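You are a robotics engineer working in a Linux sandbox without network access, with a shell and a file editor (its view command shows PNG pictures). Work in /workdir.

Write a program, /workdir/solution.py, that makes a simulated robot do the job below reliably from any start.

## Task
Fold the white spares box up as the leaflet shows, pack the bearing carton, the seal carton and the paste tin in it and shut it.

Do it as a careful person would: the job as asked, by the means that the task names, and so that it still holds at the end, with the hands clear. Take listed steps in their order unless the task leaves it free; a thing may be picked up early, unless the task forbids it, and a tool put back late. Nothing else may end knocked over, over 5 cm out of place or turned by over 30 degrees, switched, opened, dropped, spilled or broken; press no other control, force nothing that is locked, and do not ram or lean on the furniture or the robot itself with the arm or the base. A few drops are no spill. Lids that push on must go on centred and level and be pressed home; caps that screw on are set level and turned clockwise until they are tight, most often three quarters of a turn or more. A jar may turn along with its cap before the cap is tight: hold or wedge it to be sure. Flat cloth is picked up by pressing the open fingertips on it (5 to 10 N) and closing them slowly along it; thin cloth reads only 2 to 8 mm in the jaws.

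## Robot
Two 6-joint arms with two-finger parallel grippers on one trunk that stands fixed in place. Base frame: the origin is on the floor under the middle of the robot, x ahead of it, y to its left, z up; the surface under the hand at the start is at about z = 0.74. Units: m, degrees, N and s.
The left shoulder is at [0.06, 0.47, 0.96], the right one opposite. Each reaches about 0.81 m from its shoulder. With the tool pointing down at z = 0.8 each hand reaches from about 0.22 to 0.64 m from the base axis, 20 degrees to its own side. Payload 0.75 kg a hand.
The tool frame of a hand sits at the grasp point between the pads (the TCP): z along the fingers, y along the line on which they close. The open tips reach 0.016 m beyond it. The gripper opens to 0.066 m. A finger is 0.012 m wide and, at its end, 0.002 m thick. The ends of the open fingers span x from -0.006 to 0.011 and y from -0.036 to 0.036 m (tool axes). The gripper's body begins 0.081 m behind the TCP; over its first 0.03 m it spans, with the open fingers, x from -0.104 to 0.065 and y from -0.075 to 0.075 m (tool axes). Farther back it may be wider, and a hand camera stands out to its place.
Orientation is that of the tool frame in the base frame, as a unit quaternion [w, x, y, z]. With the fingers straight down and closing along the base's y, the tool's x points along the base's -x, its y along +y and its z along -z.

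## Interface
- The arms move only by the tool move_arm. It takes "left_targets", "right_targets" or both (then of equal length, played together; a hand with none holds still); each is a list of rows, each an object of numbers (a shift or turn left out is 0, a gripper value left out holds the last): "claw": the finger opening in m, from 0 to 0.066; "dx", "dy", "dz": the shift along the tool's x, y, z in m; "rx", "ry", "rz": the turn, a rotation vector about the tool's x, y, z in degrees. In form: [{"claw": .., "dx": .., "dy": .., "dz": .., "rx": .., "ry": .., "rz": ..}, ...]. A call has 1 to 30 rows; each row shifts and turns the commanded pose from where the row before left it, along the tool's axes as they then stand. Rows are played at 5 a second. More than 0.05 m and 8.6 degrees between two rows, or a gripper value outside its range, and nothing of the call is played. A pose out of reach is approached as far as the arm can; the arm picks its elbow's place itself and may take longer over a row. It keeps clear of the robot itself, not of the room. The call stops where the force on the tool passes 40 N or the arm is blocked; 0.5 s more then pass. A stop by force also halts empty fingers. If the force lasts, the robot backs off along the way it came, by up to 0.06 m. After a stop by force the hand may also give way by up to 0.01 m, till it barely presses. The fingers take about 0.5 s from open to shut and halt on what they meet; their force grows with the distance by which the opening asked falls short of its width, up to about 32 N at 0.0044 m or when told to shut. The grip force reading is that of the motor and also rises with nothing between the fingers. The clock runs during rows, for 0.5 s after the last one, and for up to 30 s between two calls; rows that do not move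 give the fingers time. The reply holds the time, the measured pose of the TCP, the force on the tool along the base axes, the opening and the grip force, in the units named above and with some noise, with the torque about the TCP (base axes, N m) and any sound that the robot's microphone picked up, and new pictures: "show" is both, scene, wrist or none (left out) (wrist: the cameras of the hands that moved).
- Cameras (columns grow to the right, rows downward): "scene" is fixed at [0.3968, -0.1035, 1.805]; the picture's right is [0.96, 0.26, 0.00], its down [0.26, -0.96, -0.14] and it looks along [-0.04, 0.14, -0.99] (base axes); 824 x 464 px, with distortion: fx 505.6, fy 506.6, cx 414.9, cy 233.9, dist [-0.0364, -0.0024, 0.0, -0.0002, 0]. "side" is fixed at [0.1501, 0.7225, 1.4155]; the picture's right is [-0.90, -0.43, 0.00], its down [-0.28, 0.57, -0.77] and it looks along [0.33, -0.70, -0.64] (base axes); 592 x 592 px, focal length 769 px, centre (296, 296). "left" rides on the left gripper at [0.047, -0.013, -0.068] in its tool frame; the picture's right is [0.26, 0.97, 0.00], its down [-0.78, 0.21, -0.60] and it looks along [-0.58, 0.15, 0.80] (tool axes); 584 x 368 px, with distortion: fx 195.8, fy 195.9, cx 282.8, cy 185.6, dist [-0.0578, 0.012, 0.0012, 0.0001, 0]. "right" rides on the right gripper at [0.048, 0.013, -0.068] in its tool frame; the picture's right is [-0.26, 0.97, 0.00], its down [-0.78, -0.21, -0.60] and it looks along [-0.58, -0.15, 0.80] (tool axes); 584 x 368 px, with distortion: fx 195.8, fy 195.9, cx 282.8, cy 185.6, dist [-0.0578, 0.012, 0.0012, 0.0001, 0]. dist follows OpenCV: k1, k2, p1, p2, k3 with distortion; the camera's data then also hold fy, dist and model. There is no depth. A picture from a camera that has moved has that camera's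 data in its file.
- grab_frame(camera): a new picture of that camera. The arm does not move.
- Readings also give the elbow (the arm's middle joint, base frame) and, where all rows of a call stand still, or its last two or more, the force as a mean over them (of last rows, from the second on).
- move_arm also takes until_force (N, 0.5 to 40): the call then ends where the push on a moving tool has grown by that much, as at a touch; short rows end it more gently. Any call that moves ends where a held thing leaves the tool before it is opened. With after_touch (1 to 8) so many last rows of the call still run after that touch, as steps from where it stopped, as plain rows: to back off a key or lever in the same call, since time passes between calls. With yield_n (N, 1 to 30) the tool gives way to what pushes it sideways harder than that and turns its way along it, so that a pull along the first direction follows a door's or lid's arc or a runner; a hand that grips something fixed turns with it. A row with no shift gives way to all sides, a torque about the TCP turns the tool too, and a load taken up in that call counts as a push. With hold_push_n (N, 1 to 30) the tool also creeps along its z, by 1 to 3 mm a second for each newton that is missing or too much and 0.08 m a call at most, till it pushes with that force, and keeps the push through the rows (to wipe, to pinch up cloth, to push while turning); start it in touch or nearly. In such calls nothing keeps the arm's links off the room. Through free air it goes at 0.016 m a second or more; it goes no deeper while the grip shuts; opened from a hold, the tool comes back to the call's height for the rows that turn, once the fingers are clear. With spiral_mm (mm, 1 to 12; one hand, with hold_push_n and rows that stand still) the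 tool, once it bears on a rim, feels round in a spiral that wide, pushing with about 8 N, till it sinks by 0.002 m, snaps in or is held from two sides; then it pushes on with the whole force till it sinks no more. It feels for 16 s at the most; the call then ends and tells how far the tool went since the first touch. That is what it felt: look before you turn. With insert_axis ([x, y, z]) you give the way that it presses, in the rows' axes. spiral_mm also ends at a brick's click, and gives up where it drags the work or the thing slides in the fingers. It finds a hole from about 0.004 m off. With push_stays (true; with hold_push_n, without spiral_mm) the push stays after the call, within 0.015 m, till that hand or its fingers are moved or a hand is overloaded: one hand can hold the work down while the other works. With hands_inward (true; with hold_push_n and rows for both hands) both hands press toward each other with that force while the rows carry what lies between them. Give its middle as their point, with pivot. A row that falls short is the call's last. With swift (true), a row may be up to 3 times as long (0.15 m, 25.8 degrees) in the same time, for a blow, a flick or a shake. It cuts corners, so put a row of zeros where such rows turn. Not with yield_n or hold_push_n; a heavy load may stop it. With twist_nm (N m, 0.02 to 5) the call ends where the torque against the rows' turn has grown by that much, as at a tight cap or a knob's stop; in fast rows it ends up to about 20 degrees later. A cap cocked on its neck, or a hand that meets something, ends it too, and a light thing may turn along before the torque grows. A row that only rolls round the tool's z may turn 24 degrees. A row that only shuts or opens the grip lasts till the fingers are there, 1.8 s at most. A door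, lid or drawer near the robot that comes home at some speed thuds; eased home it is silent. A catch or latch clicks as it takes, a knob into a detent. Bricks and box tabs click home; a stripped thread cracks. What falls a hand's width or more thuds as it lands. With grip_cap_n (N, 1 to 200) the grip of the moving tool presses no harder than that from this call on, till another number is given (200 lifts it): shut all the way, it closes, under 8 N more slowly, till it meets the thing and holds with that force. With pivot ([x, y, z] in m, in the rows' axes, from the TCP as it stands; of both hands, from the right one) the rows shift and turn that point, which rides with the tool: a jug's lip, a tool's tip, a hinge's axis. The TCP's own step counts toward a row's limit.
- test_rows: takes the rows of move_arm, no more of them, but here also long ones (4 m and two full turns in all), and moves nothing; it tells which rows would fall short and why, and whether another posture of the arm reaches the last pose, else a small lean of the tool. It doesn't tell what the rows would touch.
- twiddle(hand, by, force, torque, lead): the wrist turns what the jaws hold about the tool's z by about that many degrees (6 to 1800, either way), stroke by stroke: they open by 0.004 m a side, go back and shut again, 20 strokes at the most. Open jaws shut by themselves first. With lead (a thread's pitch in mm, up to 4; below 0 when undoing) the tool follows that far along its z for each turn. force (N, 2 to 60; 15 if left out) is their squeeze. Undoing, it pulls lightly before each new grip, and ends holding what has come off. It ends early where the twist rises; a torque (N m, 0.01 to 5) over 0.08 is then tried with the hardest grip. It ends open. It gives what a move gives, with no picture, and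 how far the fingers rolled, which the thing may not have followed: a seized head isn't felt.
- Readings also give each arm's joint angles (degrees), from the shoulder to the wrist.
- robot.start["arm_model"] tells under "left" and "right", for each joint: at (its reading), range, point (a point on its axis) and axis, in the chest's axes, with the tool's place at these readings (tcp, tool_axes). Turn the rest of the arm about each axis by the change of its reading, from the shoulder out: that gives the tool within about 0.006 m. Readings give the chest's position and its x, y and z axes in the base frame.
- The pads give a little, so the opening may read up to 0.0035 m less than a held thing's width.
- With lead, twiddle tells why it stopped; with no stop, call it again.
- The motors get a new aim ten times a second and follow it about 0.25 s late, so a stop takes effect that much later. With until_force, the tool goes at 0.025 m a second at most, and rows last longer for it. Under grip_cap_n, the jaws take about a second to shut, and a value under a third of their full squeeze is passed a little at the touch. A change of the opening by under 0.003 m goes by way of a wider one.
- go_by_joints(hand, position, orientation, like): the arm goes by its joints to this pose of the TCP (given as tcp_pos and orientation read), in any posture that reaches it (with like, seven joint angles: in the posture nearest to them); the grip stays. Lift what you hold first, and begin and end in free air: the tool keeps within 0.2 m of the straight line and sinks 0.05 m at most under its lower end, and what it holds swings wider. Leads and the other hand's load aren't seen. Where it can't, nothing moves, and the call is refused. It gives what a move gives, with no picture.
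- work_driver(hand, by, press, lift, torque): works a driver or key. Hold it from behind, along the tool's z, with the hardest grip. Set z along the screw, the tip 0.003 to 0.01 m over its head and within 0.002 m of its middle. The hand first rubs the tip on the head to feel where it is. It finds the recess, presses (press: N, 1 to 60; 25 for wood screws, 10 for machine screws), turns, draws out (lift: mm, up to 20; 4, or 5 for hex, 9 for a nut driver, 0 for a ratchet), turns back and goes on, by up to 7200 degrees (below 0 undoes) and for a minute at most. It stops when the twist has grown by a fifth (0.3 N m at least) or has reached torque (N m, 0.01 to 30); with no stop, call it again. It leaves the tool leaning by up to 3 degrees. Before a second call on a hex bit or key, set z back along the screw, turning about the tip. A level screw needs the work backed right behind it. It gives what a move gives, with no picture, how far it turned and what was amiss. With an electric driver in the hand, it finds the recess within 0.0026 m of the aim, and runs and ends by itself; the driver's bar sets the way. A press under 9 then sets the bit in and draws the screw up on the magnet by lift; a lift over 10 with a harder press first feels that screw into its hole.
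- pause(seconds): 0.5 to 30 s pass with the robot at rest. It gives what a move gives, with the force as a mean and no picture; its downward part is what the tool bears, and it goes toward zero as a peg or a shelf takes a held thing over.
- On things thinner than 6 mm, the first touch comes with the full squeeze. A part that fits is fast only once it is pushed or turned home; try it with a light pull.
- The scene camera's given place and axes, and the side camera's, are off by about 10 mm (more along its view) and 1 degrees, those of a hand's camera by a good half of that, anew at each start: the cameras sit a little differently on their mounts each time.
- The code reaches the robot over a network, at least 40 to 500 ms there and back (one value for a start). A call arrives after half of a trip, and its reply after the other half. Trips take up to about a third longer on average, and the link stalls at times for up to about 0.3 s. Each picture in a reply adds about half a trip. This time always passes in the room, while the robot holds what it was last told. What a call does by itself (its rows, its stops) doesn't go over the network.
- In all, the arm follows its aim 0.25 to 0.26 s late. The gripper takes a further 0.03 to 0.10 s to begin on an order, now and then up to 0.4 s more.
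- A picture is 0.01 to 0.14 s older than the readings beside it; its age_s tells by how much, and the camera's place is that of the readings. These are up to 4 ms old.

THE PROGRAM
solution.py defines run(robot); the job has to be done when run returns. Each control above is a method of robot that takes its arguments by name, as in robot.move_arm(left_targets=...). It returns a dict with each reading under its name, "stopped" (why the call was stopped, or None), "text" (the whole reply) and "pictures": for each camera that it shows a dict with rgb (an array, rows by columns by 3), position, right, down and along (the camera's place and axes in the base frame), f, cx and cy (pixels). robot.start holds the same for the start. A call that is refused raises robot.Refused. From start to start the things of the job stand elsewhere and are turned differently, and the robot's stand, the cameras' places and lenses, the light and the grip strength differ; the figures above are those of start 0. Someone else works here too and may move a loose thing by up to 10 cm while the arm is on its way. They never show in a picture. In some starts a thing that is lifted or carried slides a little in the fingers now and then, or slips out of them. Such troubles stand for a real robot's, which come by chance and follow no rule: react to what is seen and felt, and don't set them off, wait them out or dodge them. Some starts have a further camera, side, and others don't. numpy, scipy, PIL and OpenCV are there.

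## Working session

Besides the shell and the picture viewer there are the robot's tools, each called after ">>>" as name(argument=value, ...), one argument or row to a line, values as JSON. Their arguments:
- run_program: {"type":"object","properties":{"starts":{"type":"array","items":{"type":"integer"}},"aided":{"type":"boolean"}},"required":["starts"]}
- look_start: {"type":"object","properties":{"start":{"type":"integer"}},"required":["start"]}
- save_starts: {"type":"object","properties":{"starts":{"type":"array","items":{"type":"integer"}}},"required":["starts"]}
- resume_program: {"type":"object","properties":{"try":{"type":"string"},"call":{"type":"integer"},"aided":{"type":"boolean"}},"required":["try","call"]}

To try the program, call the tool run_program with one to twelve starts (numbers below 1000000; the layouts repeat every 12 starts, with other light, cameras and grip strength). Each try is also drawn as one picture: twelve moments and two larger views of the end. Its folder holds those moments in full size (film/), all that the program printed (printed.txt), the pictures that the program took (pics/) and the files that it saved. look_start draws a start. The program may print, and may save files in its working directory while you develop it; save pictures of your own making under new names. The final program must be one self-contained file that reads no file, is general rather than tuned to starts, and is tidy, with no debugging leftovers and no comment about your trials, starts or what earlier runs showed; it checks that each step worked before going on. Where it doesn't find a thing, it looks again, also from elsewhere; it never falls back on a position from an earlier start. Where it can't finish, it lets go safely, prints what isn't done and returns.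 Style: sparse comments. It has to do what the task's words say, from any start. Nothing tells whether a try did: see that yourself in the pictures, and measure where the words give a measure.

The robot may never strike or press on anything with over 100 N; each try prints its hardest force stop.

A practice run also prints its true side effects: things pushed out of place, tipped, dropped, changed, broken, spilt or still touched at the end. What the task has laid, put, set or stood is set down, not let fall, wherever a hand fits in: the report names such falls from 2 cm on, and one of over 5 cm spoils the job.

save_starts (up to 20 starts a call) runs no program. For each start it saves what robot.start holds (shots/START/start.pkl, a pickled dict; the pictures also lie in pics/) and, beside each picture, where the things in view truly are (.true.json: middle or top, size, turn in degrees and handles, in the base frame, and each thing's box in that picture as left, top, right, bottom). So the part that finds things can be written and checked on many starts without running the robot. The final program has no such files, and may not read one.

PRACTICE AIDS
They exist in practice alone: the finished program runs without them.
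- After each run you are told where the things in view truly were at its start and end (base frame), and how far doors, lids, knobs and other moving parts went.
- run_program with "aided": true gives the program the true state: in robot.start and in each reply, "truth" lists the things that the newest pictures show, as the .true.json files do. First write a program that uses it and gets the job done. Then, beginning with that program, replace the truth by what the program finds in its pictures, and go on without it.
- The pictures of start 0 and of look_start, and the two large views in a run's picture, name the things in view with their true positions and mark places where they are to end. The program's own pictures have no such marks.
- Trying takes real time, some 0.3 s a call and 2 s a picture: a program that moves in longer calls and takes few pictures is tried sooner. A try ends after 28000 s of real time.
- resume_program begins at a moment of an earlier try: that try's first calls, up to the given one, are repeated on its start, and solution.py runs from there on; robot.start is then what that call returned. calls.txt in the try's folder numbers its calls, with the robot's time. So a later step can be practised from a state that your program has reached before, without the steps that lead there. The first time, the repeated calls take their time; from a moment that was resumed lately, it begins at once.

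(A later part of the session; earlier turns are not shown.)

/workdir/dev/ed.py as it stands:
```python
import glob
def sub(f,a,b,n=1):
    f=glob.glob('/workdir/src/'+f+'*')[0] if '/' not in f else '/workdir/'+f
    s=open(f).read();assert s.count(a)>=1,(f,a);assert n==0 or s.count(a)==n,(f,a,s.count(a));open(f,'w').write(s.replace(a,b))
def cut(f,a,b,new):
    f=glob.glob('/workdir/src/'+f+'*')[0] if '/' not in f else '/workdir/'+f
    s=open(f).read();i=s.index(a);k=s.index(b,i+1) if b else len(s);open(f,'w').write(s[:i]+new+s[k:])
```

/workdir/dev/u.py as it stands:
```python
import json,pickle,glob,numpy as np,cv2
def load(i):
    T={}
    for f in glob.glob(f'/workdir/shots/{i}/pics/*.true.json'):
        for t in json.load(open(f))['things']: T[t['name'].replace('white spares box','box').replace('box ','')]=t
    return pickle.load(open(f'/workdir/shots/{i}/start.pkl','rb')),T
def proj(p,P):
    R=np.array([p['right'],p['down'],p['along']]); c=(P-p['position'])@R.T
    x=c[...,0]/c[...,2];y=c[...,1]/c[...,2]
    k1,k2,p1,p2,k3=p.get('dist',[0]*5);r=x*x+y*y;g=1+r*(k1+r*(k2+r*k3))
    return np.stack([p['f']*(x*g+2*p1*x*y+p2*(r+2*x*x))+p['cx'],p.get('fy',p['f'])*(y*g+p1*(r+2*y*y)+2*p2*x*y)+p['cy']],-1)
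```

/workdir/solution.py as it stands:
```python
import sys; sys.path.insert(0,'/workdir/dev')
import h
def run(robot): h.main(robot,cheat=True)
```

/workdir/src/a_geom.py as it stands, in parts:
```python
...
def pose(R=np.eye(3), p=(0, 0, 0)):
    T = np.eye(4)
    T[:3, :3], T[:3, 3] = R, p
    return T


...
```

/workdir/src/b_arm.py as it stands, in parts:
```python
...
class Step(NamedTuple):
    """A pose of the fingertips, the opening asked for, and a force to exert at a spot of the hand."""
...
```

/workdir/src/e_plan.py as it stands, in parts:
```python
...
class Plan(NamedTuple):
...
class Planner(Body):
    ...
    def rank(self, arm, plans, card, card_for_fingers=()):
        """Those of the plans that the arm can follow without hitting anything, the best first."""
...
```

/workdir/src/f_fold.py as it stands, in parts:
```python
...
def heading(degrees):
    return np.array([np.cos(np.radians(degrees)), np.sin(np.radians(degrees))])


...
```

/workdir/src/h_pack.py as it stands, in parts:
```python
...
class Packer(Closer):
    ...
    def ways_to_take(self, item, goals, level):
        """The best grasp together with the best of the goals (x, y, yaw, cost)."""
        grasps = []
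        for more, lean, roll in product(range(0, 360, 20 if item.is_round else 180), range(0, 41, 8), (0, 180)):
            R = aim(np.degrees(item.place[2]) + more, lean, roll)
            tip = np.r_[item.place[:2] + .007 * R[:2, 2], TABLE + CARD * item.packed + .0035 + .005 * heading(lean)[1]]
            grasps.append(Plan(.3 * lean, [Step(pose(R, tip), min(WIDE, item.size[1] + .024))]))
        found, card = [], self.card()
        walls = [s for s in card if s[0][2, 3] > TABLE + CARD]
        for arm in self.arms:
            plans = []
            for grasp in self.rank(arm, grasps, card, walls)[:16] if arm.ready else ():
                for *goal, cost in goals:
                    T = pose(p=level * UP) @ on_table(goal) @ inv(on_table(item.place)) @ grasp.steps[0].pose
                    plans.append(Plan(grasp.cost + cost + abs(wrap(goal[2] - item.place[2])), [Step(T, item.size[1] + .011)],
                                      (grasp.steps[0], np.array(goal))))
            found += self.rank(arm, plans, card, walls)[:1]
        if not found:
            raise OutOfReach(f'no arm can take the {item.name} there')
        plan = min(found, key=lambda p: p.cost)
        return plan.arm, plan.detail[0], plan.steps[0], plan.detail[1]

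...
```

```bash
cd /workdir && PYTHONPATH=dev python3 - <<'EOF'
from ed import *
sub('h_p',"""        grasps = []
        for more, lean, roll in product(range(0, 360, 20 if item.is_round else 180), range(0, 41, 8), (0, 180)):
            R = aim(np.degrees(item.place[2]) + more, lean, roll)
            tip = np.r_[item.place[:2] + .007 * R[:2, 2], TABLE + CARD * item.packed + .0035 + .005 * heading(lean)[1]]
            grasps.append(Plan(.3 * lean, [Step(pose(R, tip), min(WIDE, item.size[1] + .024))]))
        found""","""        def grasps(lean):
            for more, roll in product(range(0, 360, 20 if item.is_round else 180), (0, 180)):
                R = aim(np.degrees(item.place[2]) + more, lean, roll)
                tip = np.r_[item.place[:2] + .007 * R[:2, 2], TABLE + CARD * item.packed + .0035 + .005 * heading(lean)[1]]
                yield Plan(.3 * lean, [Step(pose(R, tip), min(WIDE, item.size[1] + .024))])

        found""")
sub('h_p',"""            for grasp in self.rank(arm, grasps, card, walls)[:16] if arm.ready else ():
                for *goal, cost in goals:
""","""            for lean in range(0, 41, 8) if arm.ready else ():
                for grasp, (*goal, cost) in product(self.rank(arm, list(grasps(lean)), card, walls)[:4], goals):
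""")
EOF
sed -i 's/cheat=True)/cheat=True,until=0)/' solution.py; python3 dev/dry.py 4 | tail -12
```

```text
486 tuck R 0,0,-1 8 33,47,43: => 415,-35,3 
506 tuck R 0,0,-1 22 47,43,92: => 415,-35,3 
526 tuck R 0,0,-1 28 47,26,124: => 415,-35,3 
## pack_all t=1079 
550 paste tin L 330,270,-89 417,-71,183 24: => 415,-35,3 
579 seal carton L 584,336,152 384,-18,93 8: => 415,-35,3 
610 bearing carton L 448,314,-112 451,-11,273 24: => 415,-35,3 
## close t=1246 
637 lid R 1,30,1: => 415,-35,3 
665 lid R 0,0,-1: => 415,-35,3 
694 lid R -1 0,0,1: => 415,-35,3 
DONE n=747 t=1473 real=38 cpu=38 Sn88 Sf88 Efn93 Eff93 Ebn93 Ebf93 F90 T90 I90 B90 L90 Wn95 Wf95 K70
```

>>> run_program(
  starts=[12,13,14,15,16,17,18,19,20,21,22,23],
  aided=true,
)

```text
start 12: the program ran to its end; ended at 106 s after 70 calls; force stops 0; side effects: none; picture: runs/044_start12/film.png
truly, at the start (base frame, m): white spares box middle [0.364, -0.027, 0.741], turned 179.0 degrees; bearing carton middle [0.414, 0.277, 0.749], turned -27.0 degrees; white spares box inside top [0.364, -0.029, 0.743], turned 179.0 degrees; seal carton middle [0.561, 0.343, 0.749], turned -151.0 degrees; paste tin middle [0.335, 0.239, 0.749], turned -33.0 degrees; white spares box front wall middle [0.366, 0.08, 0.741], turned to -0.0 degrees (shut 90.0, open 0.0); white spares box right side middle [0.252, -0.025, 0.741], turned to 0.0 degrees (shut 90.0, open 0.0); white spares box wall top middle [0.367, 0.109, 0.741], turned to -0.0 degrees (shut 90.0, open 0.0); white spares box left side middle [0.476, -0.029, 0.741], turned to 0.0 degrees (shut 90.0, open 0.0); white spares box back wall middle [0.362, -0.134, 0.741], turned to -0.0 degrees (shut 90.0, open 0.0); white spares box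 right front ear middle [0.254, 0.083, 0.741], turned to -0.0 degrees (shut 90.0, open 0.0); white spares box inner wall middle [0.368, 0.138, 0.741], turned to -0.0 degrees (shut 90.0, open 0.0); white spares box left front ear middle [0.478, 0.078, 0.741], turned to -0.0 degrees (shut 90.0, open 0.0); white spares box right back ear middle [0.25, -0.131, 0.741], turned to 0.0 degrees (shut 90.0, open 0.0); white spares box left back ear middle [0.474, -0.136, 0.741], turned to 0.0 degrees (shut 90.0, open 0.0); white spares box lid middle [0.36, -0.236, 0.741], turned to 0.0 degrees (shut 90.0, open 0.0)
truly, at the end (base frame, m): white spares box middle [0.364, -0.027, 0.741], turned 179.0 degrees; bearing carton middle [0.414, 0.277, 0.749], turned -27.0 degrees; white spares box inside top [0.364, -0.029, 0.743], turned 179.0 degrees; seal carton middle [0.561, 0.343, 0.749], turned -151.0 degrees; paste tin middle [0.335, 0.239, 0.749], turned -33.0 degrees; push cap middle [0.35, -0.555, 0.746], turned -90.0 degrees; white spares box lid flap middle [0.358, -0.334, 0.741], turned to 0.0 degrees (shut 90.0, open 0.0); push cap middle [0.44, -0.555, 0.746], turned -90.0 degrees; axle nut middle [0.395, -0.615, 0.747], turned -90.0 degrees; bumper roller middle [0.305, -0.63, 0.749], turned -90.0 degrees; white spares box lid middle [0.36, -0.236, 0.741], turned to 0.0 degrees (shut 90.0, open 0.0); white spares box right lid wing middle [0.258, -0.237, 0.741], turned to 0.0 degrees (shut 90.0, open 0.0); white spares box left lid wing middle [0.461, -0.242, 0.741], turned to 0.0 degrees (shut 90.0, open 0.0); sealed bearing middle [0.395, -0.69, 0.744], turned -90.0 degrees; drive wheel middle [0.51, -0.65, 0.761], turned -90.0 degrees; axle spacer middle [0.305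, -0.705, 0.744], turned -90.0 degrees
truly, parts that move: white spares box front wall turns from 90 (shut) to 0 (open) degrees: -0 at the start, -0 to -0 on the way, -0 at the end; white spares box right side turns from 90 (shut) to 0 (open) degrees: 0 at the start, 0 to 0 on the way, 0 at the end; white spares box wall top turns from 90 (shut) to 0 (open) degrees: -0 at the start, -0 to -0 on the way, -0 at the end; white spares box left side turns from 90 (shut) to 0 (open) degrees: 0 at the start, 0 to 0 on the way, 0 at the end; white spares box back wall turns from 90 (shut) to 0 (open) degrees: -0 at the start, -0 to -0 on the way, -0 at the end; white spares box right front ear turns from 90 (shut) to 0 (open) degrees: -0 at the start, -0 to -0 on the way, -0 at the end; white spares box inner wall turns from 90 (shut) to 0 (open) degrees: -0 at the start, -0 to -0 on the way, -0 at the end; white spares box left front ear turns from 90 (shut) to 0 (open) degrees: -0 at the start, -0 to -0 on the way, -0 at the end
DONE n=70 t=104 real=102 cpu=9

start 13: the program ran to its end; ended at 116 s after 75 calls; force stops 0; side effects: none; picture: runs/044_start13/film.png
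truly, at the start (base frame, m): white spares box middle [0.471, -0.048, 0.741], turned 180.0 degrees; bearing carton middle [0.398, 0.26, 0.749], turned -40.0 degrees; white spares box inside top [0.471, -0.05, 0.743], turned 180.0 degrees; seal carton middle [0.528, 0.232, 0.749], turned -94.0 degrees; paste tin middle [0.629, 0.236, 0.749], turned 45.0 degrees; white spares box right side middle [0.359, -0.047, 0.741], turned to 0.0 degrees (shut 90.0, open 0.0); white spares box inner wall middle [0.472, 0.116, 0.741], turned to -0.0 degrees (shut 90.0, open 0.0); white spares box right front ear middle [0.36, 0.06, 0.741], turned to -0.0 degrees (shut 90.0, open 0.0); white spares box right back ear middle [0.358, -0.154, 0.741], turned to 0.0 degrees (shut 90.0, open 0.0); white spares box wall top middle [0.472, 0.088, 0.741], turned to -0.0 degrees (shut 90.0, open 0.0); white spares box front wall middle [0.472, 0.059, 0.741], turned to -0.0 degrees (shut 90.0, open 0.0); white spares box right lid wing middle [0.368, -0.26, 0.741], turned to 0.0 degrees (shut 90.0, open 0.0); white spares box back wall middle [0.47, -0.155, 0.741], turned to -0.0 degrees (shut 90.0, open 0.0); white spares box left front ear middle [0.584, 0.059, 0.741], turned to -0.0 degrees (shut 90.0, open 0.0); white spares box lid middle [0.469, -0.257, 0.741], turned to 0.0 degrees (shut 90.0, open 0.0); white spares box left side middle [0.583, -0.049, 0.741], turned to 0.0 degrees (shut 90.0, open 0.0)
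truly, at the end (base frame, m): white spares box middle [0.471, -0.048, 0.741], turned 180.0 degrees; bearing carton middle [0.398, 0.26, 0.749], turned -40.0 degrees; white spares box inside top [0.471, -0.05, 0.743], turned 180.0 degrees; seal carton middle [0.528, 0.232, 0.749], turned -94.0 degrees; paste tin middle [0.629, 0.236, 0.749], turned 45.0 degrees; push cap middle [0.4, -0.555, 0.746], turned -90.0 degrees; white spares box lid flap middle [0.469, -0.355, 0.741], turned to 0.0 degrees (shut 90.0, open 0.0); bumper roller middle [0.355, -0.63, 0.749], turned -90.0 degrees; push cap middle [0.49, -0.555, 0.746], turned -90.0 degrees; white spares box right lid wing middle [0.368, -0.26, 0.741], turned to 0.0 degrees (shut 90.0, open 0.0); axle nut middle [0.445, -0.615, 0.747], turned -90.0 degrees; white spares box lid middle [0.469, -0.257, 0.741], turned to 0.0 degrees (shut 90.0, open 0.0); axle spacer middle [0.355, -0.705, 0.744], turned -90.0 degrees; sealed bearing middle [0.445, -0.69, 0.744], turned -90.0 degrees; white spares box right back ear middle [0.358, -0.154, 0.741], turned to 0.0 degrees (shut 90.0, open 0.0); drive wheel middle [0.56, -0.65, 0.761], turned -90.0 degrees
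truly, parts that move: white spares box right side turns from 90 (shut) to 0 (open) degrees: 0 at the start, 0 to 0 on the way, 0 at the end; white spares box inner wall turns from 90 (shut) to 0 (open) degrees: -0 at the start, -0 to -0 on the way, -0 at the end; white spares box right front ear turns from 90 (shut) to 0 (open) degrees: -0 at the start, -0 to -0 on the way, -0 at the end; white spares box right back ear turns from 90 (shut) to 0 (open) degrees: 0 at the start, 0 to 0 on the way, 0 at the end; white spares box wall top turns from 90 (shut) to 0 (open) degrees: -0 at the start, -0 to -0 on the way, -0 at the end; white spares box front wall turns from 90 (shut) to 0 (open) degrees: -0 at the start, -0 to -0 on the way, -0 at the end; white spares box right lid wing turns from 90 (shut) to 0 (open) degrees: 0 at the start, 0 to 0 on the way, 0 at the end; white spares box back wall turns from 90 (shut) to 0 (open) degrees: -0 at the start, -0 to -0 on the way, -0 at the end
DONE n=75 t=114 real=99 cpu=10

start 14: the program ran to its end; ended at 69 s after 38 calls; force stops 0; side effects: none; picture: runs/044_start14/film.png
truly, at the start (base frame, m): white spares box middle [0.374, -0.029, 0.741], turned -174.0 degrees; bearing carton middle [0.389, 0.273, 0.749], turned 165.0 degrees; white spares box inside top [0.374, -0.031, 0.743], turned -174.0 degrees; seal carton middle [0.638, 0.282, 0.749], turned 22.0 degrees; paste tin middle [0.286, 0.217, 0.749], turned -175.0 degrees; white spares box right side middle [0.262, -0.04, 0.741], turned to 0.0 degrees (shut 90.0, open 0.0); white spares box right back ear middle [0.273, -0.147, 0.741], turned to 0.0 degrees (shut 90.0, open 0.0); white spares box right front ear middle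 [0.252, 0.067, 0.741], turned to -0.0 degrees (shut 90.0, open 0.0); white spares box back wall middle [0.385, -0.136, 0.741], turned to -0.0 degrees (shut 90.0, open 0.0); white spares box front wall middle [0.363, 0.077, 0.741], turned to -0.0 degrees (shut 90.0, open 0.0); white spares box wall top middle [0.36, 0.106, 0.741], turned to -0.0 degrees (shut 90.0, open 0.0); white spares box inner wall middle [0.358, 0.135, 0.741], turned to -0.0 degrees (shut 90.0, open 0.0); white spares box left side middle [0.485, -0.018, 0.741], turned to 0.0 degrees (shut 90.0, open 0.0); white spares box right lid wing middle [0.294, -0.251, 0.741], turned to 0.0 degrees (shut 90.0, open 0.0); white spares box lid middle [0.395, -0.238, 0.741], turned to 0.0 degrees (shut 90.0, open 0.0); white spares box left back ear middle [0.496, -0.124, 0.741], turned to 0.0 degrees (shut 90.0, open 0.0)
truly, at the end (base frame, m): white spares box middle [0.374, -0.029, 0.741], turned -174.0 degrees; bearing carton middle [0.389, 0.273, 0.749], turned 165.0 degrees; white spares box inside top [0.374, -0.031, 0.743], turned -174.0 degrees; seal carton middle [0.638, 0.282, 0.749], turned 22.0 degrees; paste tin middle [0.286, 0.217, 0.749], turned -175.0 degrees; bumper roller middle [0.305, -0.63, 0.749], turned -90.0 degrees; push cap middle [0.35, -0.555, 0.746], turned -90.0 degrees; axle spacer middle [0.305, -0.705, 0.744], turned -90.0 degrees; axle nut middle [0.395, -0.615, 0.747], turned -90.0 degrees; push cap middle [0.44, -0.555, 0.746], turned -90.0 degrees; sealed bearing middle [0.395, -0.69, 0.744], turned -90.0 degrees; white spares box inner wall middle [0.358, 0.135, 0.741], turned to -0.0 degrees (shut 90.0, open 0.0); small idler gear middle [0.315, -0.795, 0.746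], turned -90.0 degrees; white spares box lid flap middle [0.404, -0.334, 0.741], turned to 0.0 degrees (shut 90.0, open 0.0); white spares box right lid wing middle [0.294, -0.251, 0.741], turned to 0.0 degrees (shut 90.0, open 0.0); white spares box wall top middle [0.36, 0.106, 0.741], turned to -0.0 degrees (shut 90.0, open 0.0)
truly, parts that move: white spares box right side turns from 90 (shut) to 0 (open) degrees: 0 at the start, 0 to 0 on the way, 0 at the end; white spares box right back ear turns from 90 (shut) to 0 (open) degrees: 0 at the start, 0 to 0 on the way, 0 at the end; white spares box right front ear turns from 90 (shut) to 0 (open) degrees: -0 at the start, -0 to -0 on the way, -0 at the end; white spares box back wall turns from 90 (shut) to 0 (open) degrees: -0 at the start, -0 to -0 on the way, -0 at the end; white spares box front wall turns from 90 (shut) to 0 (open) degrees: -0 at the start, -0 to -0 on the way, -0 at the end; white spares box wall top turns from 90 (shut) to 0 (open) degrees: -0 at the start, -0 to -0 on the way, -0 at the end; white spares box inner wall turns from 90 (shut) to 0 (open) degrees: -0 at the start, -0 to -0 on the way, -0 at the end; white spares box left side turns from 90 (shut) to 0 (open) degrees: 0 at the start, 0 to 0 on the way, 0 at the end
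FAILED survey: the left hand cannot see the blank well enough n=38 t=69 real=62 cpu=8

start 15: the program ran to its end; ended at 117 s after 75 calls; force stops 0; side effects: none; picture: runs/044_start15/film.png
truly, at the start (base frame, m): white spares box middle [0.447, -0.062, 0.741], turned 164.0 degrees; bearing carton middle [0.562, 0.274, 0.749], turned 118.0 degrees; white spares box inside top [0.446, -0.064, 0.743], turned 164.0 degrees; seal carton middle [0.468, 0.205, 0.749], turned 175.0 degrees; paste tin middle [0.324, 0.279, 0.749], turned 82.0 degrees; white spares box right back ear middle [0.309, -0.133, 0.741], turned to 0.0 degrees (shut 90.0, open 0.0); white spares box right side middle [0.339, -0.031, 0.741], turned to 0.0 degrees (shut 90.0, open 0.0); white spares box back wall middle [0.416, -0.165, 0.741], turned to -0.0 degrees (shut 90.0, open 0.0); white spares box right lid wing middle [0.289, -0.237, 0.741], turned to 0.0 degrees (shut 90.0, open 0.0); white spares box right front ear middle [0.37, 0.073, 0.741], turned to -0.0 degrees (shut 90.0, open 0.0); white spares box lid middle [0.387, -0.263, 0.741], turned to 0.0 degrees (shut 90.0, open 0.0); white spares box front wall middle [0.477, 0.041, 0.741], turned to -0.0 degrees (shut 90.0, open 0.0); white spares box left back ear middle [0.524, -0.196, 0.741], turned to 0.0 degrees (shut 90.0, open 0.0); white spares box left side middle [0.554, -0.094, 0.741], turned to 0.0 degrees (shut 90.0, open 0.0); white spares box wall top middle [0.485, 0.068, 0.741], turned to -0.0 degrees (shut 90.0, open 0.0); white spares box inner wall middle [0.493, 0.096, 0.741], turned to -0.0 degrees (shut 90.0, open 0.0)
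truly, at the end (base frame, m): white spares box middle [0.447, -0.062, 0.741], turned 164.0 degrees; bearing carton middle [0.562, 0.274, 0.749], turned 118.0 degrees; white spares box inside top [0.446, -0.064, 0.743], turned 164.0 degrees; seal carton middle [0.468, 0.205, 0.749], turned 175.0 degrees; paste tin middle [0.324, 0.279, 0.749], turned 82.0 degrees; push cap middle [0.4, -0.505, 0.746], turned -90.0 degrees; white spares box lid flap middle [0.36, -0.356, 0.741], turned to 0.0 degrees (shut 90.0, open 0.0); bumper roller middle [0.355, -0.58, 0.749], turned -90.0 degrees; axle nut middle [0.445, -0.565, 0.747], turned -90.0 degrees; push cap middle [0.49, -0.505, 0.746], turned -90.0 degrees; white spares box lid middle [0.387, -0.263, 0.741], turned to 0.0 degrees (shut 90.0, open 0.0); axle spacer middle [0.355, -0.655, 0.744], turned -90.0 degrees; white spares box left lid wing middle [0.484, -0.295, 0.741], turned to 0.0 degrees (shut 90.0, open 0.0); sealed bearing middle [0.445, -0.64, 0.744], turned -90.0 degrees; white spares box right lid wing middle [0.289, -0.237, 0.741], turned to 0.0 degrees (shut 90.0, open 0.0); drive wheel middle [0.56, -0.6, 0.761], turned -90.0 degrees
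truly, parts that move: white spares box right back ear turns from 90 (shut) to 0 (open) degrees: 0 at the start, 0 to 0 on the way, 0 at the end; white spares box right side turns from 90 (shut) to 0 (open) degrees: 0 at the start, 0 to 0 on the way, 0 at the end; white spares box back wall turns from 90 (shut) to 0 (open) degrees: -0 at the start, -0 to -0 on the way, -0 at the end; white spares box right lid wing turns from 90 (shut) to 0 (open) degrees: 0 at the start, 0 to 0 on the way, 0 at the end; white spares box right front ear turns from 90 (shut) to 0 (open) degrees: -0 at the start, -0 to -0 on the way, -0 at the end; white spares box lid turns from 90 (shut) to 0 (open) degrees: 0 at the start, 0 to 0 on the way, 0 at the end; white spares box front wall turns from 90 (shut) to 0 (open) degrees: -0 at the start, -0 to -0 on the way, -0 at the end; white spares box left back ear turns from 90 (shut) to 0 (open) degrees: 0 at the start, 0 to 0 on the way, 0 at the end
DONE n=75 t=114 real=102 cpu=10

start 16: the program ran to its end; ended at 110 s after 70 calls; force stops 0; side effects: none; picture: runs/044_start16/film.png
truly, at the start (base frame, m): white spares box middle [0.407, -0.038, 0.741], turned -168.0 degrees; bearing carton middle [0.426, 0.224, 0.749], turned -112.0 degrees; white spares box inside top [0.408, -0.04, 0.743], turned -168.0 degrees; seal carton middle [0.584, 0.336, 0.749], turned 152.0 degrees; paste tin middle [0.33, 0.27, 0.749], turned -89.0 degrees; white spares box right side middle [0.297, -0.061, 0.741], turned to 0.0 degrees (shut 90.0, open 0.0); white spares box right back ear middle [0.319, -0.165, 0.741], turned to 0.0 degrees (shut 90.0, open 0.0); white spares box back wall middle [0.429, -0.143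, 0.741], turned to -0.0 degrees (shut 90.0, open 0.0); white spares box right front ear middle [0.276, 0.044, 0.741], turned to -0.0 degrees (shut 90.0, open 0.0); white spares box front wall middle [0.385, 0.067, 0.741], turned to -0.0 degrees (shut 90.0, open 0.0); white spares box wall top middle [0.379, 0.095, 0.741], turned to -0.0 degrees (shut 90.0, open 0.0); white spares box left side middle [0.517, -0.015, 0.741], turned to 0.0 degrees (shut 90.0, open 0.0); white spares box right lid wing middle [0.351, -0.267, 0.741], turned to 0.0 degrees (shut 90.0, open 0.0); white spares box lid middle [0.45, -0.243, 0.741], turned to 0.0 degrees (shut 90.0, open 0.0); white spares box left back ear middle [0.539, -0.119, 0.741], turned to 0.0 degrees (shut 90.0, open 0.0); white spares box inner wall middle [0.374, 0.123, 0.741], turned to -0.0 degrees (shut 90.0, open 0.0)
truly, at the end (base frame, m): white spares box middle [0.407, -0.038, 0.741], turned -168.0 degrees; bearing carton middle [0.426, 0.224, 0.749], turned -112.0 degrees; white spares box inside top [0.408, -0.04, 0.743], turned -168.0 degrees; seal carton middle [0.584, 0.336, 0.749], turned 152.0 degrees; paste tin middle [0.33, 0.27, 0.749], turned -89.0 degrees; push cap middle [0.4, -0.555, 0.746], turned -90.0 degrees; white spares box lid flap middle [0.47, -0.338, 0.741], turned to 0.0 degrees (shut 90.0, open 0.0); bumper roller middle [0.355, -0.63, 0.749], turned -90.0 degrees; push cap middle [0.49, -0.555, 0.746], turned -90.0 degrees; white spares box right lid wing middle [0.351, -0.267, 0.741], turned to 0.0 degrees (shut 90.0, open 0.0); axle nut middle [0.445, -0.615, 0.747], turned -90.0 degrees; white spares box lid middle [0.45, -0.243, 0.741], turned to 0.0 degrees (shut 90.0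, open 0.0); axle spacer middle [0.355, -0.705, 0.744], turned -90.0 degrees; sealed bearing middle [0.445, -0.69, 0.744], turned -90.0 degrees; white spares box right back ear middle [0.319, -0.165, 0.741], turned to 0.0 degrees (shut 90.0, open 0.0); drive wheel middle [0.56, -0.65, 0.761], turned -90.0 degrees
truly, parts that move: white spares box right side turns from 90 (shut) to 0 (open) degrees: 0 at the start, 0 to 0 on the way, 0 at the end; white spares box right back ear turns from 90 (shut) to 0 (open) degrees: 0 at the start, 0 to 0 on the way, 0 at the end; white spares box back wall turns from 90 (shut) to 0 (open) degrees: -0 at the start, -0 to -0 on the way, -0 at the end; white spares box right front ear turns from 90 (shut) to 0 (open) degrees: -0 at the start, -0 to -0 on the way, -0 at the end; white spares box front wall turns from 90 (shut) to 0 (open) degrees: -0 at the start, -0 to -0 on the way, -0 at the end; white spares box wall top turns from 90 (shut) to 0 (open) degrees: -0 at the start, -0 to -0 on the way, -0 at the end; white spares box left side turns from 90 (shut) to 0 (open) degrees: 0 at the start, 0 to 0 on the way, 0 at the end; white spares box right lid wing turns from 90 (shut) to 0 (open) degrees: 0 at the start, 0 to 0 on the way, 0 at the end
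DONE n=70 t=107 real=102 cpu=10

start 17: the program ran to its end; ended at 120 s after 73 calls; force stops 0; side effects: none; picture: runs/044_start17/film.png
truly, at the start (base frame, m): white spares box middle [0.406, 0.002, 0.741], turned -156.0 degrees; bearing carton middle [0.323, 0.289, 0.749], turned -151.0 degrees; white spares box inside top [0.407, 0.001, 0.743], turned -156.0 degrees; seal carton middle [0.601, 0.276, 0.749], turned -10.0 degrees; paste tin middle [0.501, 0.266, 0.749], turned -122.0 degrees; white spares box right side middle [0.303, -0.043, 0.741], turned to 0.0 degrees (shut 90.0, open 0.0); white spares box right front ear middle [0.26, 0.056, 0.741], turned to -0.0 degrees (shut 90.0, open 0.0); white spares box front wall middle [0.363, 0.101, 0.741], turned to -0.0 degrees (shut 90.0, open 0.0); white spares box right back ear middle [0.346, -0.14, 0.741], turned to 0.0 degrees (shut 90.0, open 0.0); white spares box wall top middle [0.352, 0.127, 0.741], turned to -0.0 degrees (shut 90.0, open 0.0); white spares box inner wall middle [0.34, 0.153, 0.741], turned to -0.0 degrees (shut 90.0, open 0.0); white spares box back wall middle [0.449, -0.096, 0.741], turned to -0.0 degrees (shut 90.0, open 0.0); white spares box left side middle [0.509, 0.047, 0.741], turned to 0.0 degrees (shut 90.0, open 0.0); white spares box left front ear middle [0.466, 0.146, 0.741], turned to -0.0 degrees (shut 90.0, open 0.0); white spares box right lid wing middle [0.398, -0.233, 0.741], turned to 0.0 degrees (shut 90.0, open 0.0); white spares box left back ear middle [0.551, -0.051, 0.741], turned to 0.0 degrees (shut 90.0, open 0.0)
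truly, at the end (base frame, m): white spares box middle [0.406, 0.002, 0.741], turned -156.0 degrees; bearing carton middle [0.323, 0.289, 0.749], turned -151.0 degrees; white spares box inside top [0.407, 0.001, 0.743], turned -156.0 degrees; seal carton middle [0.601, 0.276, 0.749], turned -10.0 degrees; paste tin middle [0.501, 0.266, 0.749], turned -122.0 degrees; push cap middle [0.4, -0.505, 0.746], turned -90.0 degrees; bumper roller middle [0.355, -0.58, 0.749], turned -90.0 degrees; axle nut middle [0.445, -0.565, 0.747], turned -90.0 degrees; push cap middle [0.49, -0.505, 0.746], turned -90.0 degrees; axle spacer middle [0.355, -0.655, 0.744], turned -90.0 degrees; sealed bearing middle [0.445, -0.64, 0.744], turned -90.0 degrees; white spares box right lid wing middle [0.398, -0.233, 0.741], turned to 0.0 degrees (shut 90.0, open 0.0); drive wheel middle [0.56, -0.6, 0.761], turned -90.0 degrees; white spares box lid flap middle [0.529, -0.279, 0.741], turned to 0.0 degrees (shut 90.0, open 0.0); white spares box inner wall middle [0.34, 0.153, 0.741], turned to -0.0 degrees (shut 90.0, open 0.0); small idler gear middle [0.365, -0.745, 0.746], turned -90.0 degrees
truly, parts that move: white spares box right side turns from 90 (shut) to 0 (open) degrees: 0 at the start, 0 to 0 on the way, 0 at the end; white spares box right front ear turns from 90 (shut) to 0 (open) degrees: -0 at the start, -0 to -0 on the way, -0 at the end; white spares box front wall turns from 90 (shut) to 0 (open) degrees: -0 at the start, -0 to -0 on the way, -0 at the end; white spares box right back ear turns from 90 (shut) to 0 (open) degrees: 0 at the start, 0 to 0 on the way, 0 at the end; white spares box wall top turns from 90 (shut) to 0 (open) degrees: -0 at the start,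 -0 to -0 on the way, -0 at the end; white spares box inner wall turns from 90 (shut) to 0 (open) degrees: -0 at the start, -0 to -0 on the way, -0 at the end; white spares box back wall turns from 90 (shut) to 0 (open) degrees: -0 at the start, -0 to -0 on the way, -0 at the end; white spares box left side turns from 90 (shut) to 0 (open) degrees: 0 at the start, 0 to 0 on the way, 0 at the end
DONE n=73 t=118 real=94 cpu=10

start 18: the program ran to its end; ended at 117 s after 70 calls; force stops 0; side effects: none; picture: runs/044_start18/film.png
truly, at the start (base frame, m): white spares box middle [0.383, -0.05, 0.741], turned -168.0 degrees; bearing carton middle [0.432, 0.352, 0.749], turned 94.0 degrees; white spares box inside top [0.383, -0.052, 0.743], turned -168.0 degrees; seal carton middle [0.556, 0.231, 0.749], turned -24.0 degrees; paste tin middle [0.382, 0.265, 0.749], turned -14.0 degrees; white spares box right side middle [0.273, -0.074, 0.741], turned to 0.0 degrees (shut 90.0, open 0.0); white spares box right front ear middle [0.25, 0.031, 0.741], turned to -0.0 degrees (shut 90.0, open 0.0); white spares box right back ear middle [0.296, -0.178, 0.741], turned to 0.0 degrees (shut 90.0, open 0.0); white spares box front wall middle [0.36, 0.055, 0.741], turned to -0.0 degrees (shut 90.0, open 0.0); white spares box wall top middle [0.354, 0.083, 0.741], turned to -0.0 degrees (shut 90.0, open 0.0); white spares box back wall middle [0.406, -0.155, 0.741], turned to -0.0 degrees (shut 90.0, open 0.0); white spares box inner wall middle [0.348, 0.111, 0.741], turned to -0.0 degrees (shut 90.0, open 0.0); white spares box left side middle [0.492, -0.026, 0.741], turned to 0.0 degrees (shut 90.0, open 0.0); white spares box left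 front ear middle [0.469, 0.079, 0.741], turned to -0.0 degrees (shut 90.0, open 0.0); white spares box right lid wing middle [0.329, -0.279, 0.741], turned to 0.0 degrees (shut 90.0, open 0.0); white spares box left back ear middle [0.515, -0.13, 0.741], turned to 0.0 degrees (shut 90.0, open 0.0)
truly, at the end (base frame, m): white spares box middle [0.383, -0.05, 0.741], turned -168.0 degrees; bearing carton middle [0.432, 0.352, 0.749], turned 94.0 degrees; white spares box inside top [0.383, -0.052, 0.743], turned -168.0 degrees; seal carton middle [0.556, 0.231, 0.749], turned -24.0 degrees; paste tin middle [0.382, 0.265, 0.749], turned -14.0 degrees; push cap middle [0.35, -0.555, 0.746], turned -90.0 degrees; push cap middle [0.44, -0.555, 0.746], turned -90.0 degrees; white spares box lid flap middle [0.449, -0.35, 0.741], turned to 0.0 degrees (shut 90.0, open 0.0); axle nut middle [0.395, -0.615, 0.747], turned -90.0 degrees; white spares box right lid wing middle [0.329, -0.279, 0.741], turned to 0.0 degrees (shut 90.0, open 0.0); bumper roller middle [0.305, -0.63, 0.749], turned -90.0 degrees; white spares box lid middle [0.428, -0.254, 0.741], turned to 0.0 degrees (shut 90.0, open 0.0); sealed bearing middle [0.395, -0.69, 0.744], turned -90.0 degrees; drive wheel middle [0.51, -0.65, 0.761], turned -90.0 degrees; axle spacer middle [0.305, -0.705, 0.744], turned -90.0 degrees; white spares box right back ear middle [0.296, -0.178, 0.741], turned to 0.0 degrees (shut 90.0, open 0.0)
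truly, parts that move: white spares box right side turns from 90 (shut) to 0 (open) degrees: 0 at the start, 0 to 0 on the way, 0 at the end; white spares box right front ear turns from 90 (shut) to 0 (open) degrees: -0 at the start, -0 to -0 on the way, -0 at the end; white spares box right back ear turns from 90 (shut) to 0 (open) degrees: 0 at the start, 0 to 0 on the way, 0 at the end; white spares box front wall turns from 90 (shut) to 0 (open) degrees: -0 at the start, -0 to -0 on the way, -0 at the end; white spares box wall top turns from 90 (shut) to 0 (open) degrees: -0 at the start, -0 to -0 on the way, -0 at the end; white spares box back wall turns from 90 (shut) to 0 (open) degrees: -0 at the start, -0 to -0 on the way, -0 at the end; white spares box inner wall turns from 90 (shut) to 0 (open) degrees: -0 at the start, -0 to -0 on the way, -0 at the end; white spares box left side turns from 90 (shut) to 0 (open) degrees: 0 at the start, 0 to 0 on the way, 0 at the end
DONE n=70 t=114 real=103 cpu=9

start 19: the program ran to its end; ended at 122 s after 70 calls; force stops 0; side effects: none; picture: runs/044_start19/film.png
truly, at the start (base frame, m): white spares box middle [0.36, -0.042, 0.741], turned -151.0 degrees; bearing carton middle [0.335, 0.283, 0.749], turned 103.0 degrees; white spares box inside top [0.361, -0.043, 0.743], turned -151.0 degrees; seal carton middle [0.437, 0.229, 0.749], turned -161.0 degrees; paste tin middle [0.528, 0.245, 0.749], turned 68.0 degrees; white spares box right side middle [0.262, -0.097, 0.741], turned to 0.0 degrees (shut 90.0, open 0.0); white spares box front wall middle [0.307, 0.052, 0.741], turned to -0.0 degrees (shut 90.0, open 0.0); white spares box back wall middle [0.412, -0.135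, 0.741], turned to -0.0 degrees (shut 90.0, open 0.0); white spares box left side middle [0.457, 0.013, 0.741], turned to 0.0 degrees (shut 90.0, open 0.0); white spares box wall top middle [0.293, 0.077, 0.741], turned to -0.0 degrees (shut 90.0, open 0.0); white spares box right front ear middle [0.209, -0.003, 0.741], turned to -0.0 degrees (shut 90.0, open 0.0); white spares box right back ear middle [0.315, -0.19, 0.741], turned to 0.0 degrees (shut 90.0, open 0.0); white spares box left front ear middle [0.405, 0.107, 0.741], turned to -0.0 degrees (shut 90.0, open 0.0); white spares box inner wall middle [0.279, 0.102, 0.741], turned to -0.0 degrees (shut 90.0, open 0.0); white spares box left back ear middle [0.51, -0.08, 0.741], turned to 0.0 degrees (shut 90.0, open 0.0); white spares box lid middle [0.462, -0.224, 0.741], turned to 0.0 degrees (shut 90.0, open 0.0)
truly, at the end (base frame, m): white spares box middle [0.36, -0.042, 0.741], turned -151.0 degrees; bearing carton middle [0.335, 0.283, 0.749], turned 103.0 degrees; white spares box inside top [0.361, -0.043, 0.743], turned -151.0 degrees; seal carton middle [0.437, 0.229, 0.749], turned -161.0 degrees; paste tin middle [0.528, 0.245, 0.749], turned 68.0 degrees; push cap middle [0.3, -0.555, 0.746], turned -90.0 degrees; push cap middle [0.39, -0.555, 0.746], turned -90.0 degrees; axle nut middle [0.345, -0.615, 0.747], turned -90.0 degrees; white spares box right lid wing middle [0.376, -0.277, 0.741], turned to 0.0 degrees (shut 90.0, open 0.0); bumper roller middle [0.255, -0.63, 0.749], turned -90.0 degrees; drive wheel middle [0.46, -0.65, 0.761], turned -90.0 degrees; white spares box lid flap middle [0.51, -0.309, 0.741], turned to 0.0 degrees (shut 90.0, open 0.0); sealed bearing middle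 [0.345, -0.69, 0.744], turned -90.0 degrees; white spares box lid middle [0.462, -0.224, 0.741], turned to 0.0 degrees (shut 90.0, open 0.0); white spares box right back ear middle [0.315, -0.19, 0.741], turned to 0.0 degrees (shut 90.0, open 0.0); axle spacer middle [0.255, -0.705, 0.744], turned -90.0 degrees
truly, parts that move: white spares box right side turns from 90 (shut) to 0 (open) degrees: 0 at the start, 0 to 0 on the way, 0 at the end; white spares box front wall turns from 90 (shut) to 0 (open) degrees: -0 at the start, -0 to -0 on the way, -0 at the end; white spares box back wall turns from 90 (shut) to 0 (open) degrees: -0 at the start, -0 to -0 on the way, -0 at the end; white spares box left side turns from 90 (shut) to 0 (open) degrees: 0 at the start, 0 to 0 on the way, 0 at the end; white spares box wall top turns from 90 (shut) to 0 (open) degrees: -0 at the start, -0 to -0 on the way, -0 at the end; white spares box right front ear turns from 90 (shut) to 0 (open) degrees: -0 at the start, -0 to -0 on the way, -0 at the end; white spares box right back ear turns from 90 (shut) to 0 (open) degrees: 0 at the start, 0 to 0 on the way, 0 at the end; white spares box left front ear turns from 90 (shut) to 0 (open) degrees: -0 at the start, -0 to -0 on the way, -0 at the end
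DONE n=70 t=118 real=92 cpu=12

start 20: the program ran to its end; ended at 54 s after 30 calls; force stops 0; side effects: none; picture: runs/044_start20/film.png
truly, at the start (base frame, m): white spares box middle [0.392, -0.271, 0.741], turned 146.0 degrees; bearing carton middle [0.469, 0.014, 0.749], turned -126.0 degrees; white spares box inside top [0.391, -0.273, 0.743], turned 146.0 degrees; seal carton middle [0.519, -0.046, 0.749], turned -6.0 degrees; paste tin middle [0.382, -0.023, 0.749], turned 176.0 degrees; box leaflet middle [0.504, -0.549, 0.873], turned -131.0 degrees; white spares box left back ear middle [0.425, -0.422, 0.741], turned to 0.0 degrees (shut 90.0, open 0.0); white spares box left side middle [0.485, -0.334, 0.741], turned to 0.0 degrees (shut 90.0, open 0.0); white spares box back wall middle [0.332, -0.36, 0.741], turned to -0.0 degrees (shut 90.0, open 0.0); white spares box right front ear middle [0.359, -0.119, 0.741], turned to -0.0 degrees (shut 90.0, open 0.0); white spares box left lid wing middle [0.358, -0.504, 0.741], turned to 0.0 degrees (shut 90.0, open 0.0); white spares box left front ear middle [0.545, -0.245, 0.741], turned to -0.0 degrees (shut 90.0, open 0.0); white spares box lid middle [0.275, -0.445, 0.741], turned to 0.0 degrees (shut 90.0, open 0.0); white spares box front wall middle [0.452, -0.182, 0.741], turned to -0.0 degrees (shut 90.0, open 0.0); white spares box right back ear middle [0.24, -0.297, 0.741], turned to 0.0 degrees (shut 90.0, open 0.0); white spares box right side middle [0.299, -0.209, 0.741], turned to 0.0 degrees (shut 90.0, open 0.0)
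truly, at the end (base frame, m): white spares box middle [0.392, -0.271, 0.741], turned 146.0 degrees; bearing carton middle [0.469, 0.014, 0.749], turned -126.0 degrees; white spares box inside top [0.391, -0.273, 0.743], turned 146.0 degrees; seal carton middle [0.519, -0.046, 0.749], turned -6.0 degrees; paste tin middle [0.382, -0.023, 0.749], turned 176.0 degrees; box leaflet middle [0.504, -0.549, 0.873], turned -131.0 degrees; white spares box left lid wing middle [0.358, -0.504, 0.741], turned to 0.0 degrees (shut 90.0, open 0.0); white spares box lid middle [0.275, -0.445, 0.741], turned to 0.0 degrees (shut 90.0, open 0.0); white spares box back wall middle [0.332, -0.36, 0.741], turned to -0.0 degrees (shut 90.0, open 0.0); white spares box left back ear middle [0.425, -0.422, 0.741], turned to 0.0 degrees (shut 90.0, open 0.0); white spares box lid flap middle [0.221, -0.526, 0.741], turned to 0.0 degrees (shut 90.0, open 0.0); white spares box right lid wing middle [0.189, -0.391, 0.741], turned to 0.0 degrees (shut 90.0, open 0.0); white spares box right back ear middle [0.24, -0.297, 0.741], turned to 0.0 degrees (shut 90.0, open 0.0); white spares box left side middle [0.485, -0.334, 0.741], turned to 0.0 degrees (shut 90.0, open 0.0); white spares box right side middle [0.299, -0.209, 0.741], turned to 0.0 degrees (shut 90.0, open 0.0); white spares box front wall middle [0.452, -0.182, 0.741], turned to -0.0 degrees (shut 90.0, open 0.0)
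truly, parts that move: white spares box left back ear turns from 90 (shut) to 0 (open) degrees: 0 at the start, 0 to 0 on the way, 0 at the end; white spares box left side turns from 90 (shut) to 0 (open) degrees: 0 at the start, 0 to 0 on the way, 0 at the end; white spares box back wall turns from 90 (shut) to 0 (open) degrees: -0 at the start, -0 to -0 on the way, -0 at the end; white spares box right front ear turns from 90 (shut) to 0 (open) degrees: -0 at the start, -0 to -0 on the way, -0 at the end; white spares box left lid wing turns from 90 (shut) to 0 (open) degrees: 0 at the start, 0 to 0 on the way, 0 at the end; white spares box left front ear turns from 90 (shut) to 0 (open) degrees: -0 at the start, -0 to -0 on the way, -0 at the end; white spares box lid turns from 90 (shut) to 0 (open) degrees: 0 at the start, 0 to 0 on the way, 0 at the end; white spares box front wall turns from 90 (shut) to 0 (open) degrees: -0 at the start, -0 to -0 on the way, -0 at the end
DONE n=30 t=51 real=54 cpu=8

start 21: the program ran to its end; ended at 110 s after 65 calls; force stops 0; side effects: none; picture: runs/044_start21/film.png
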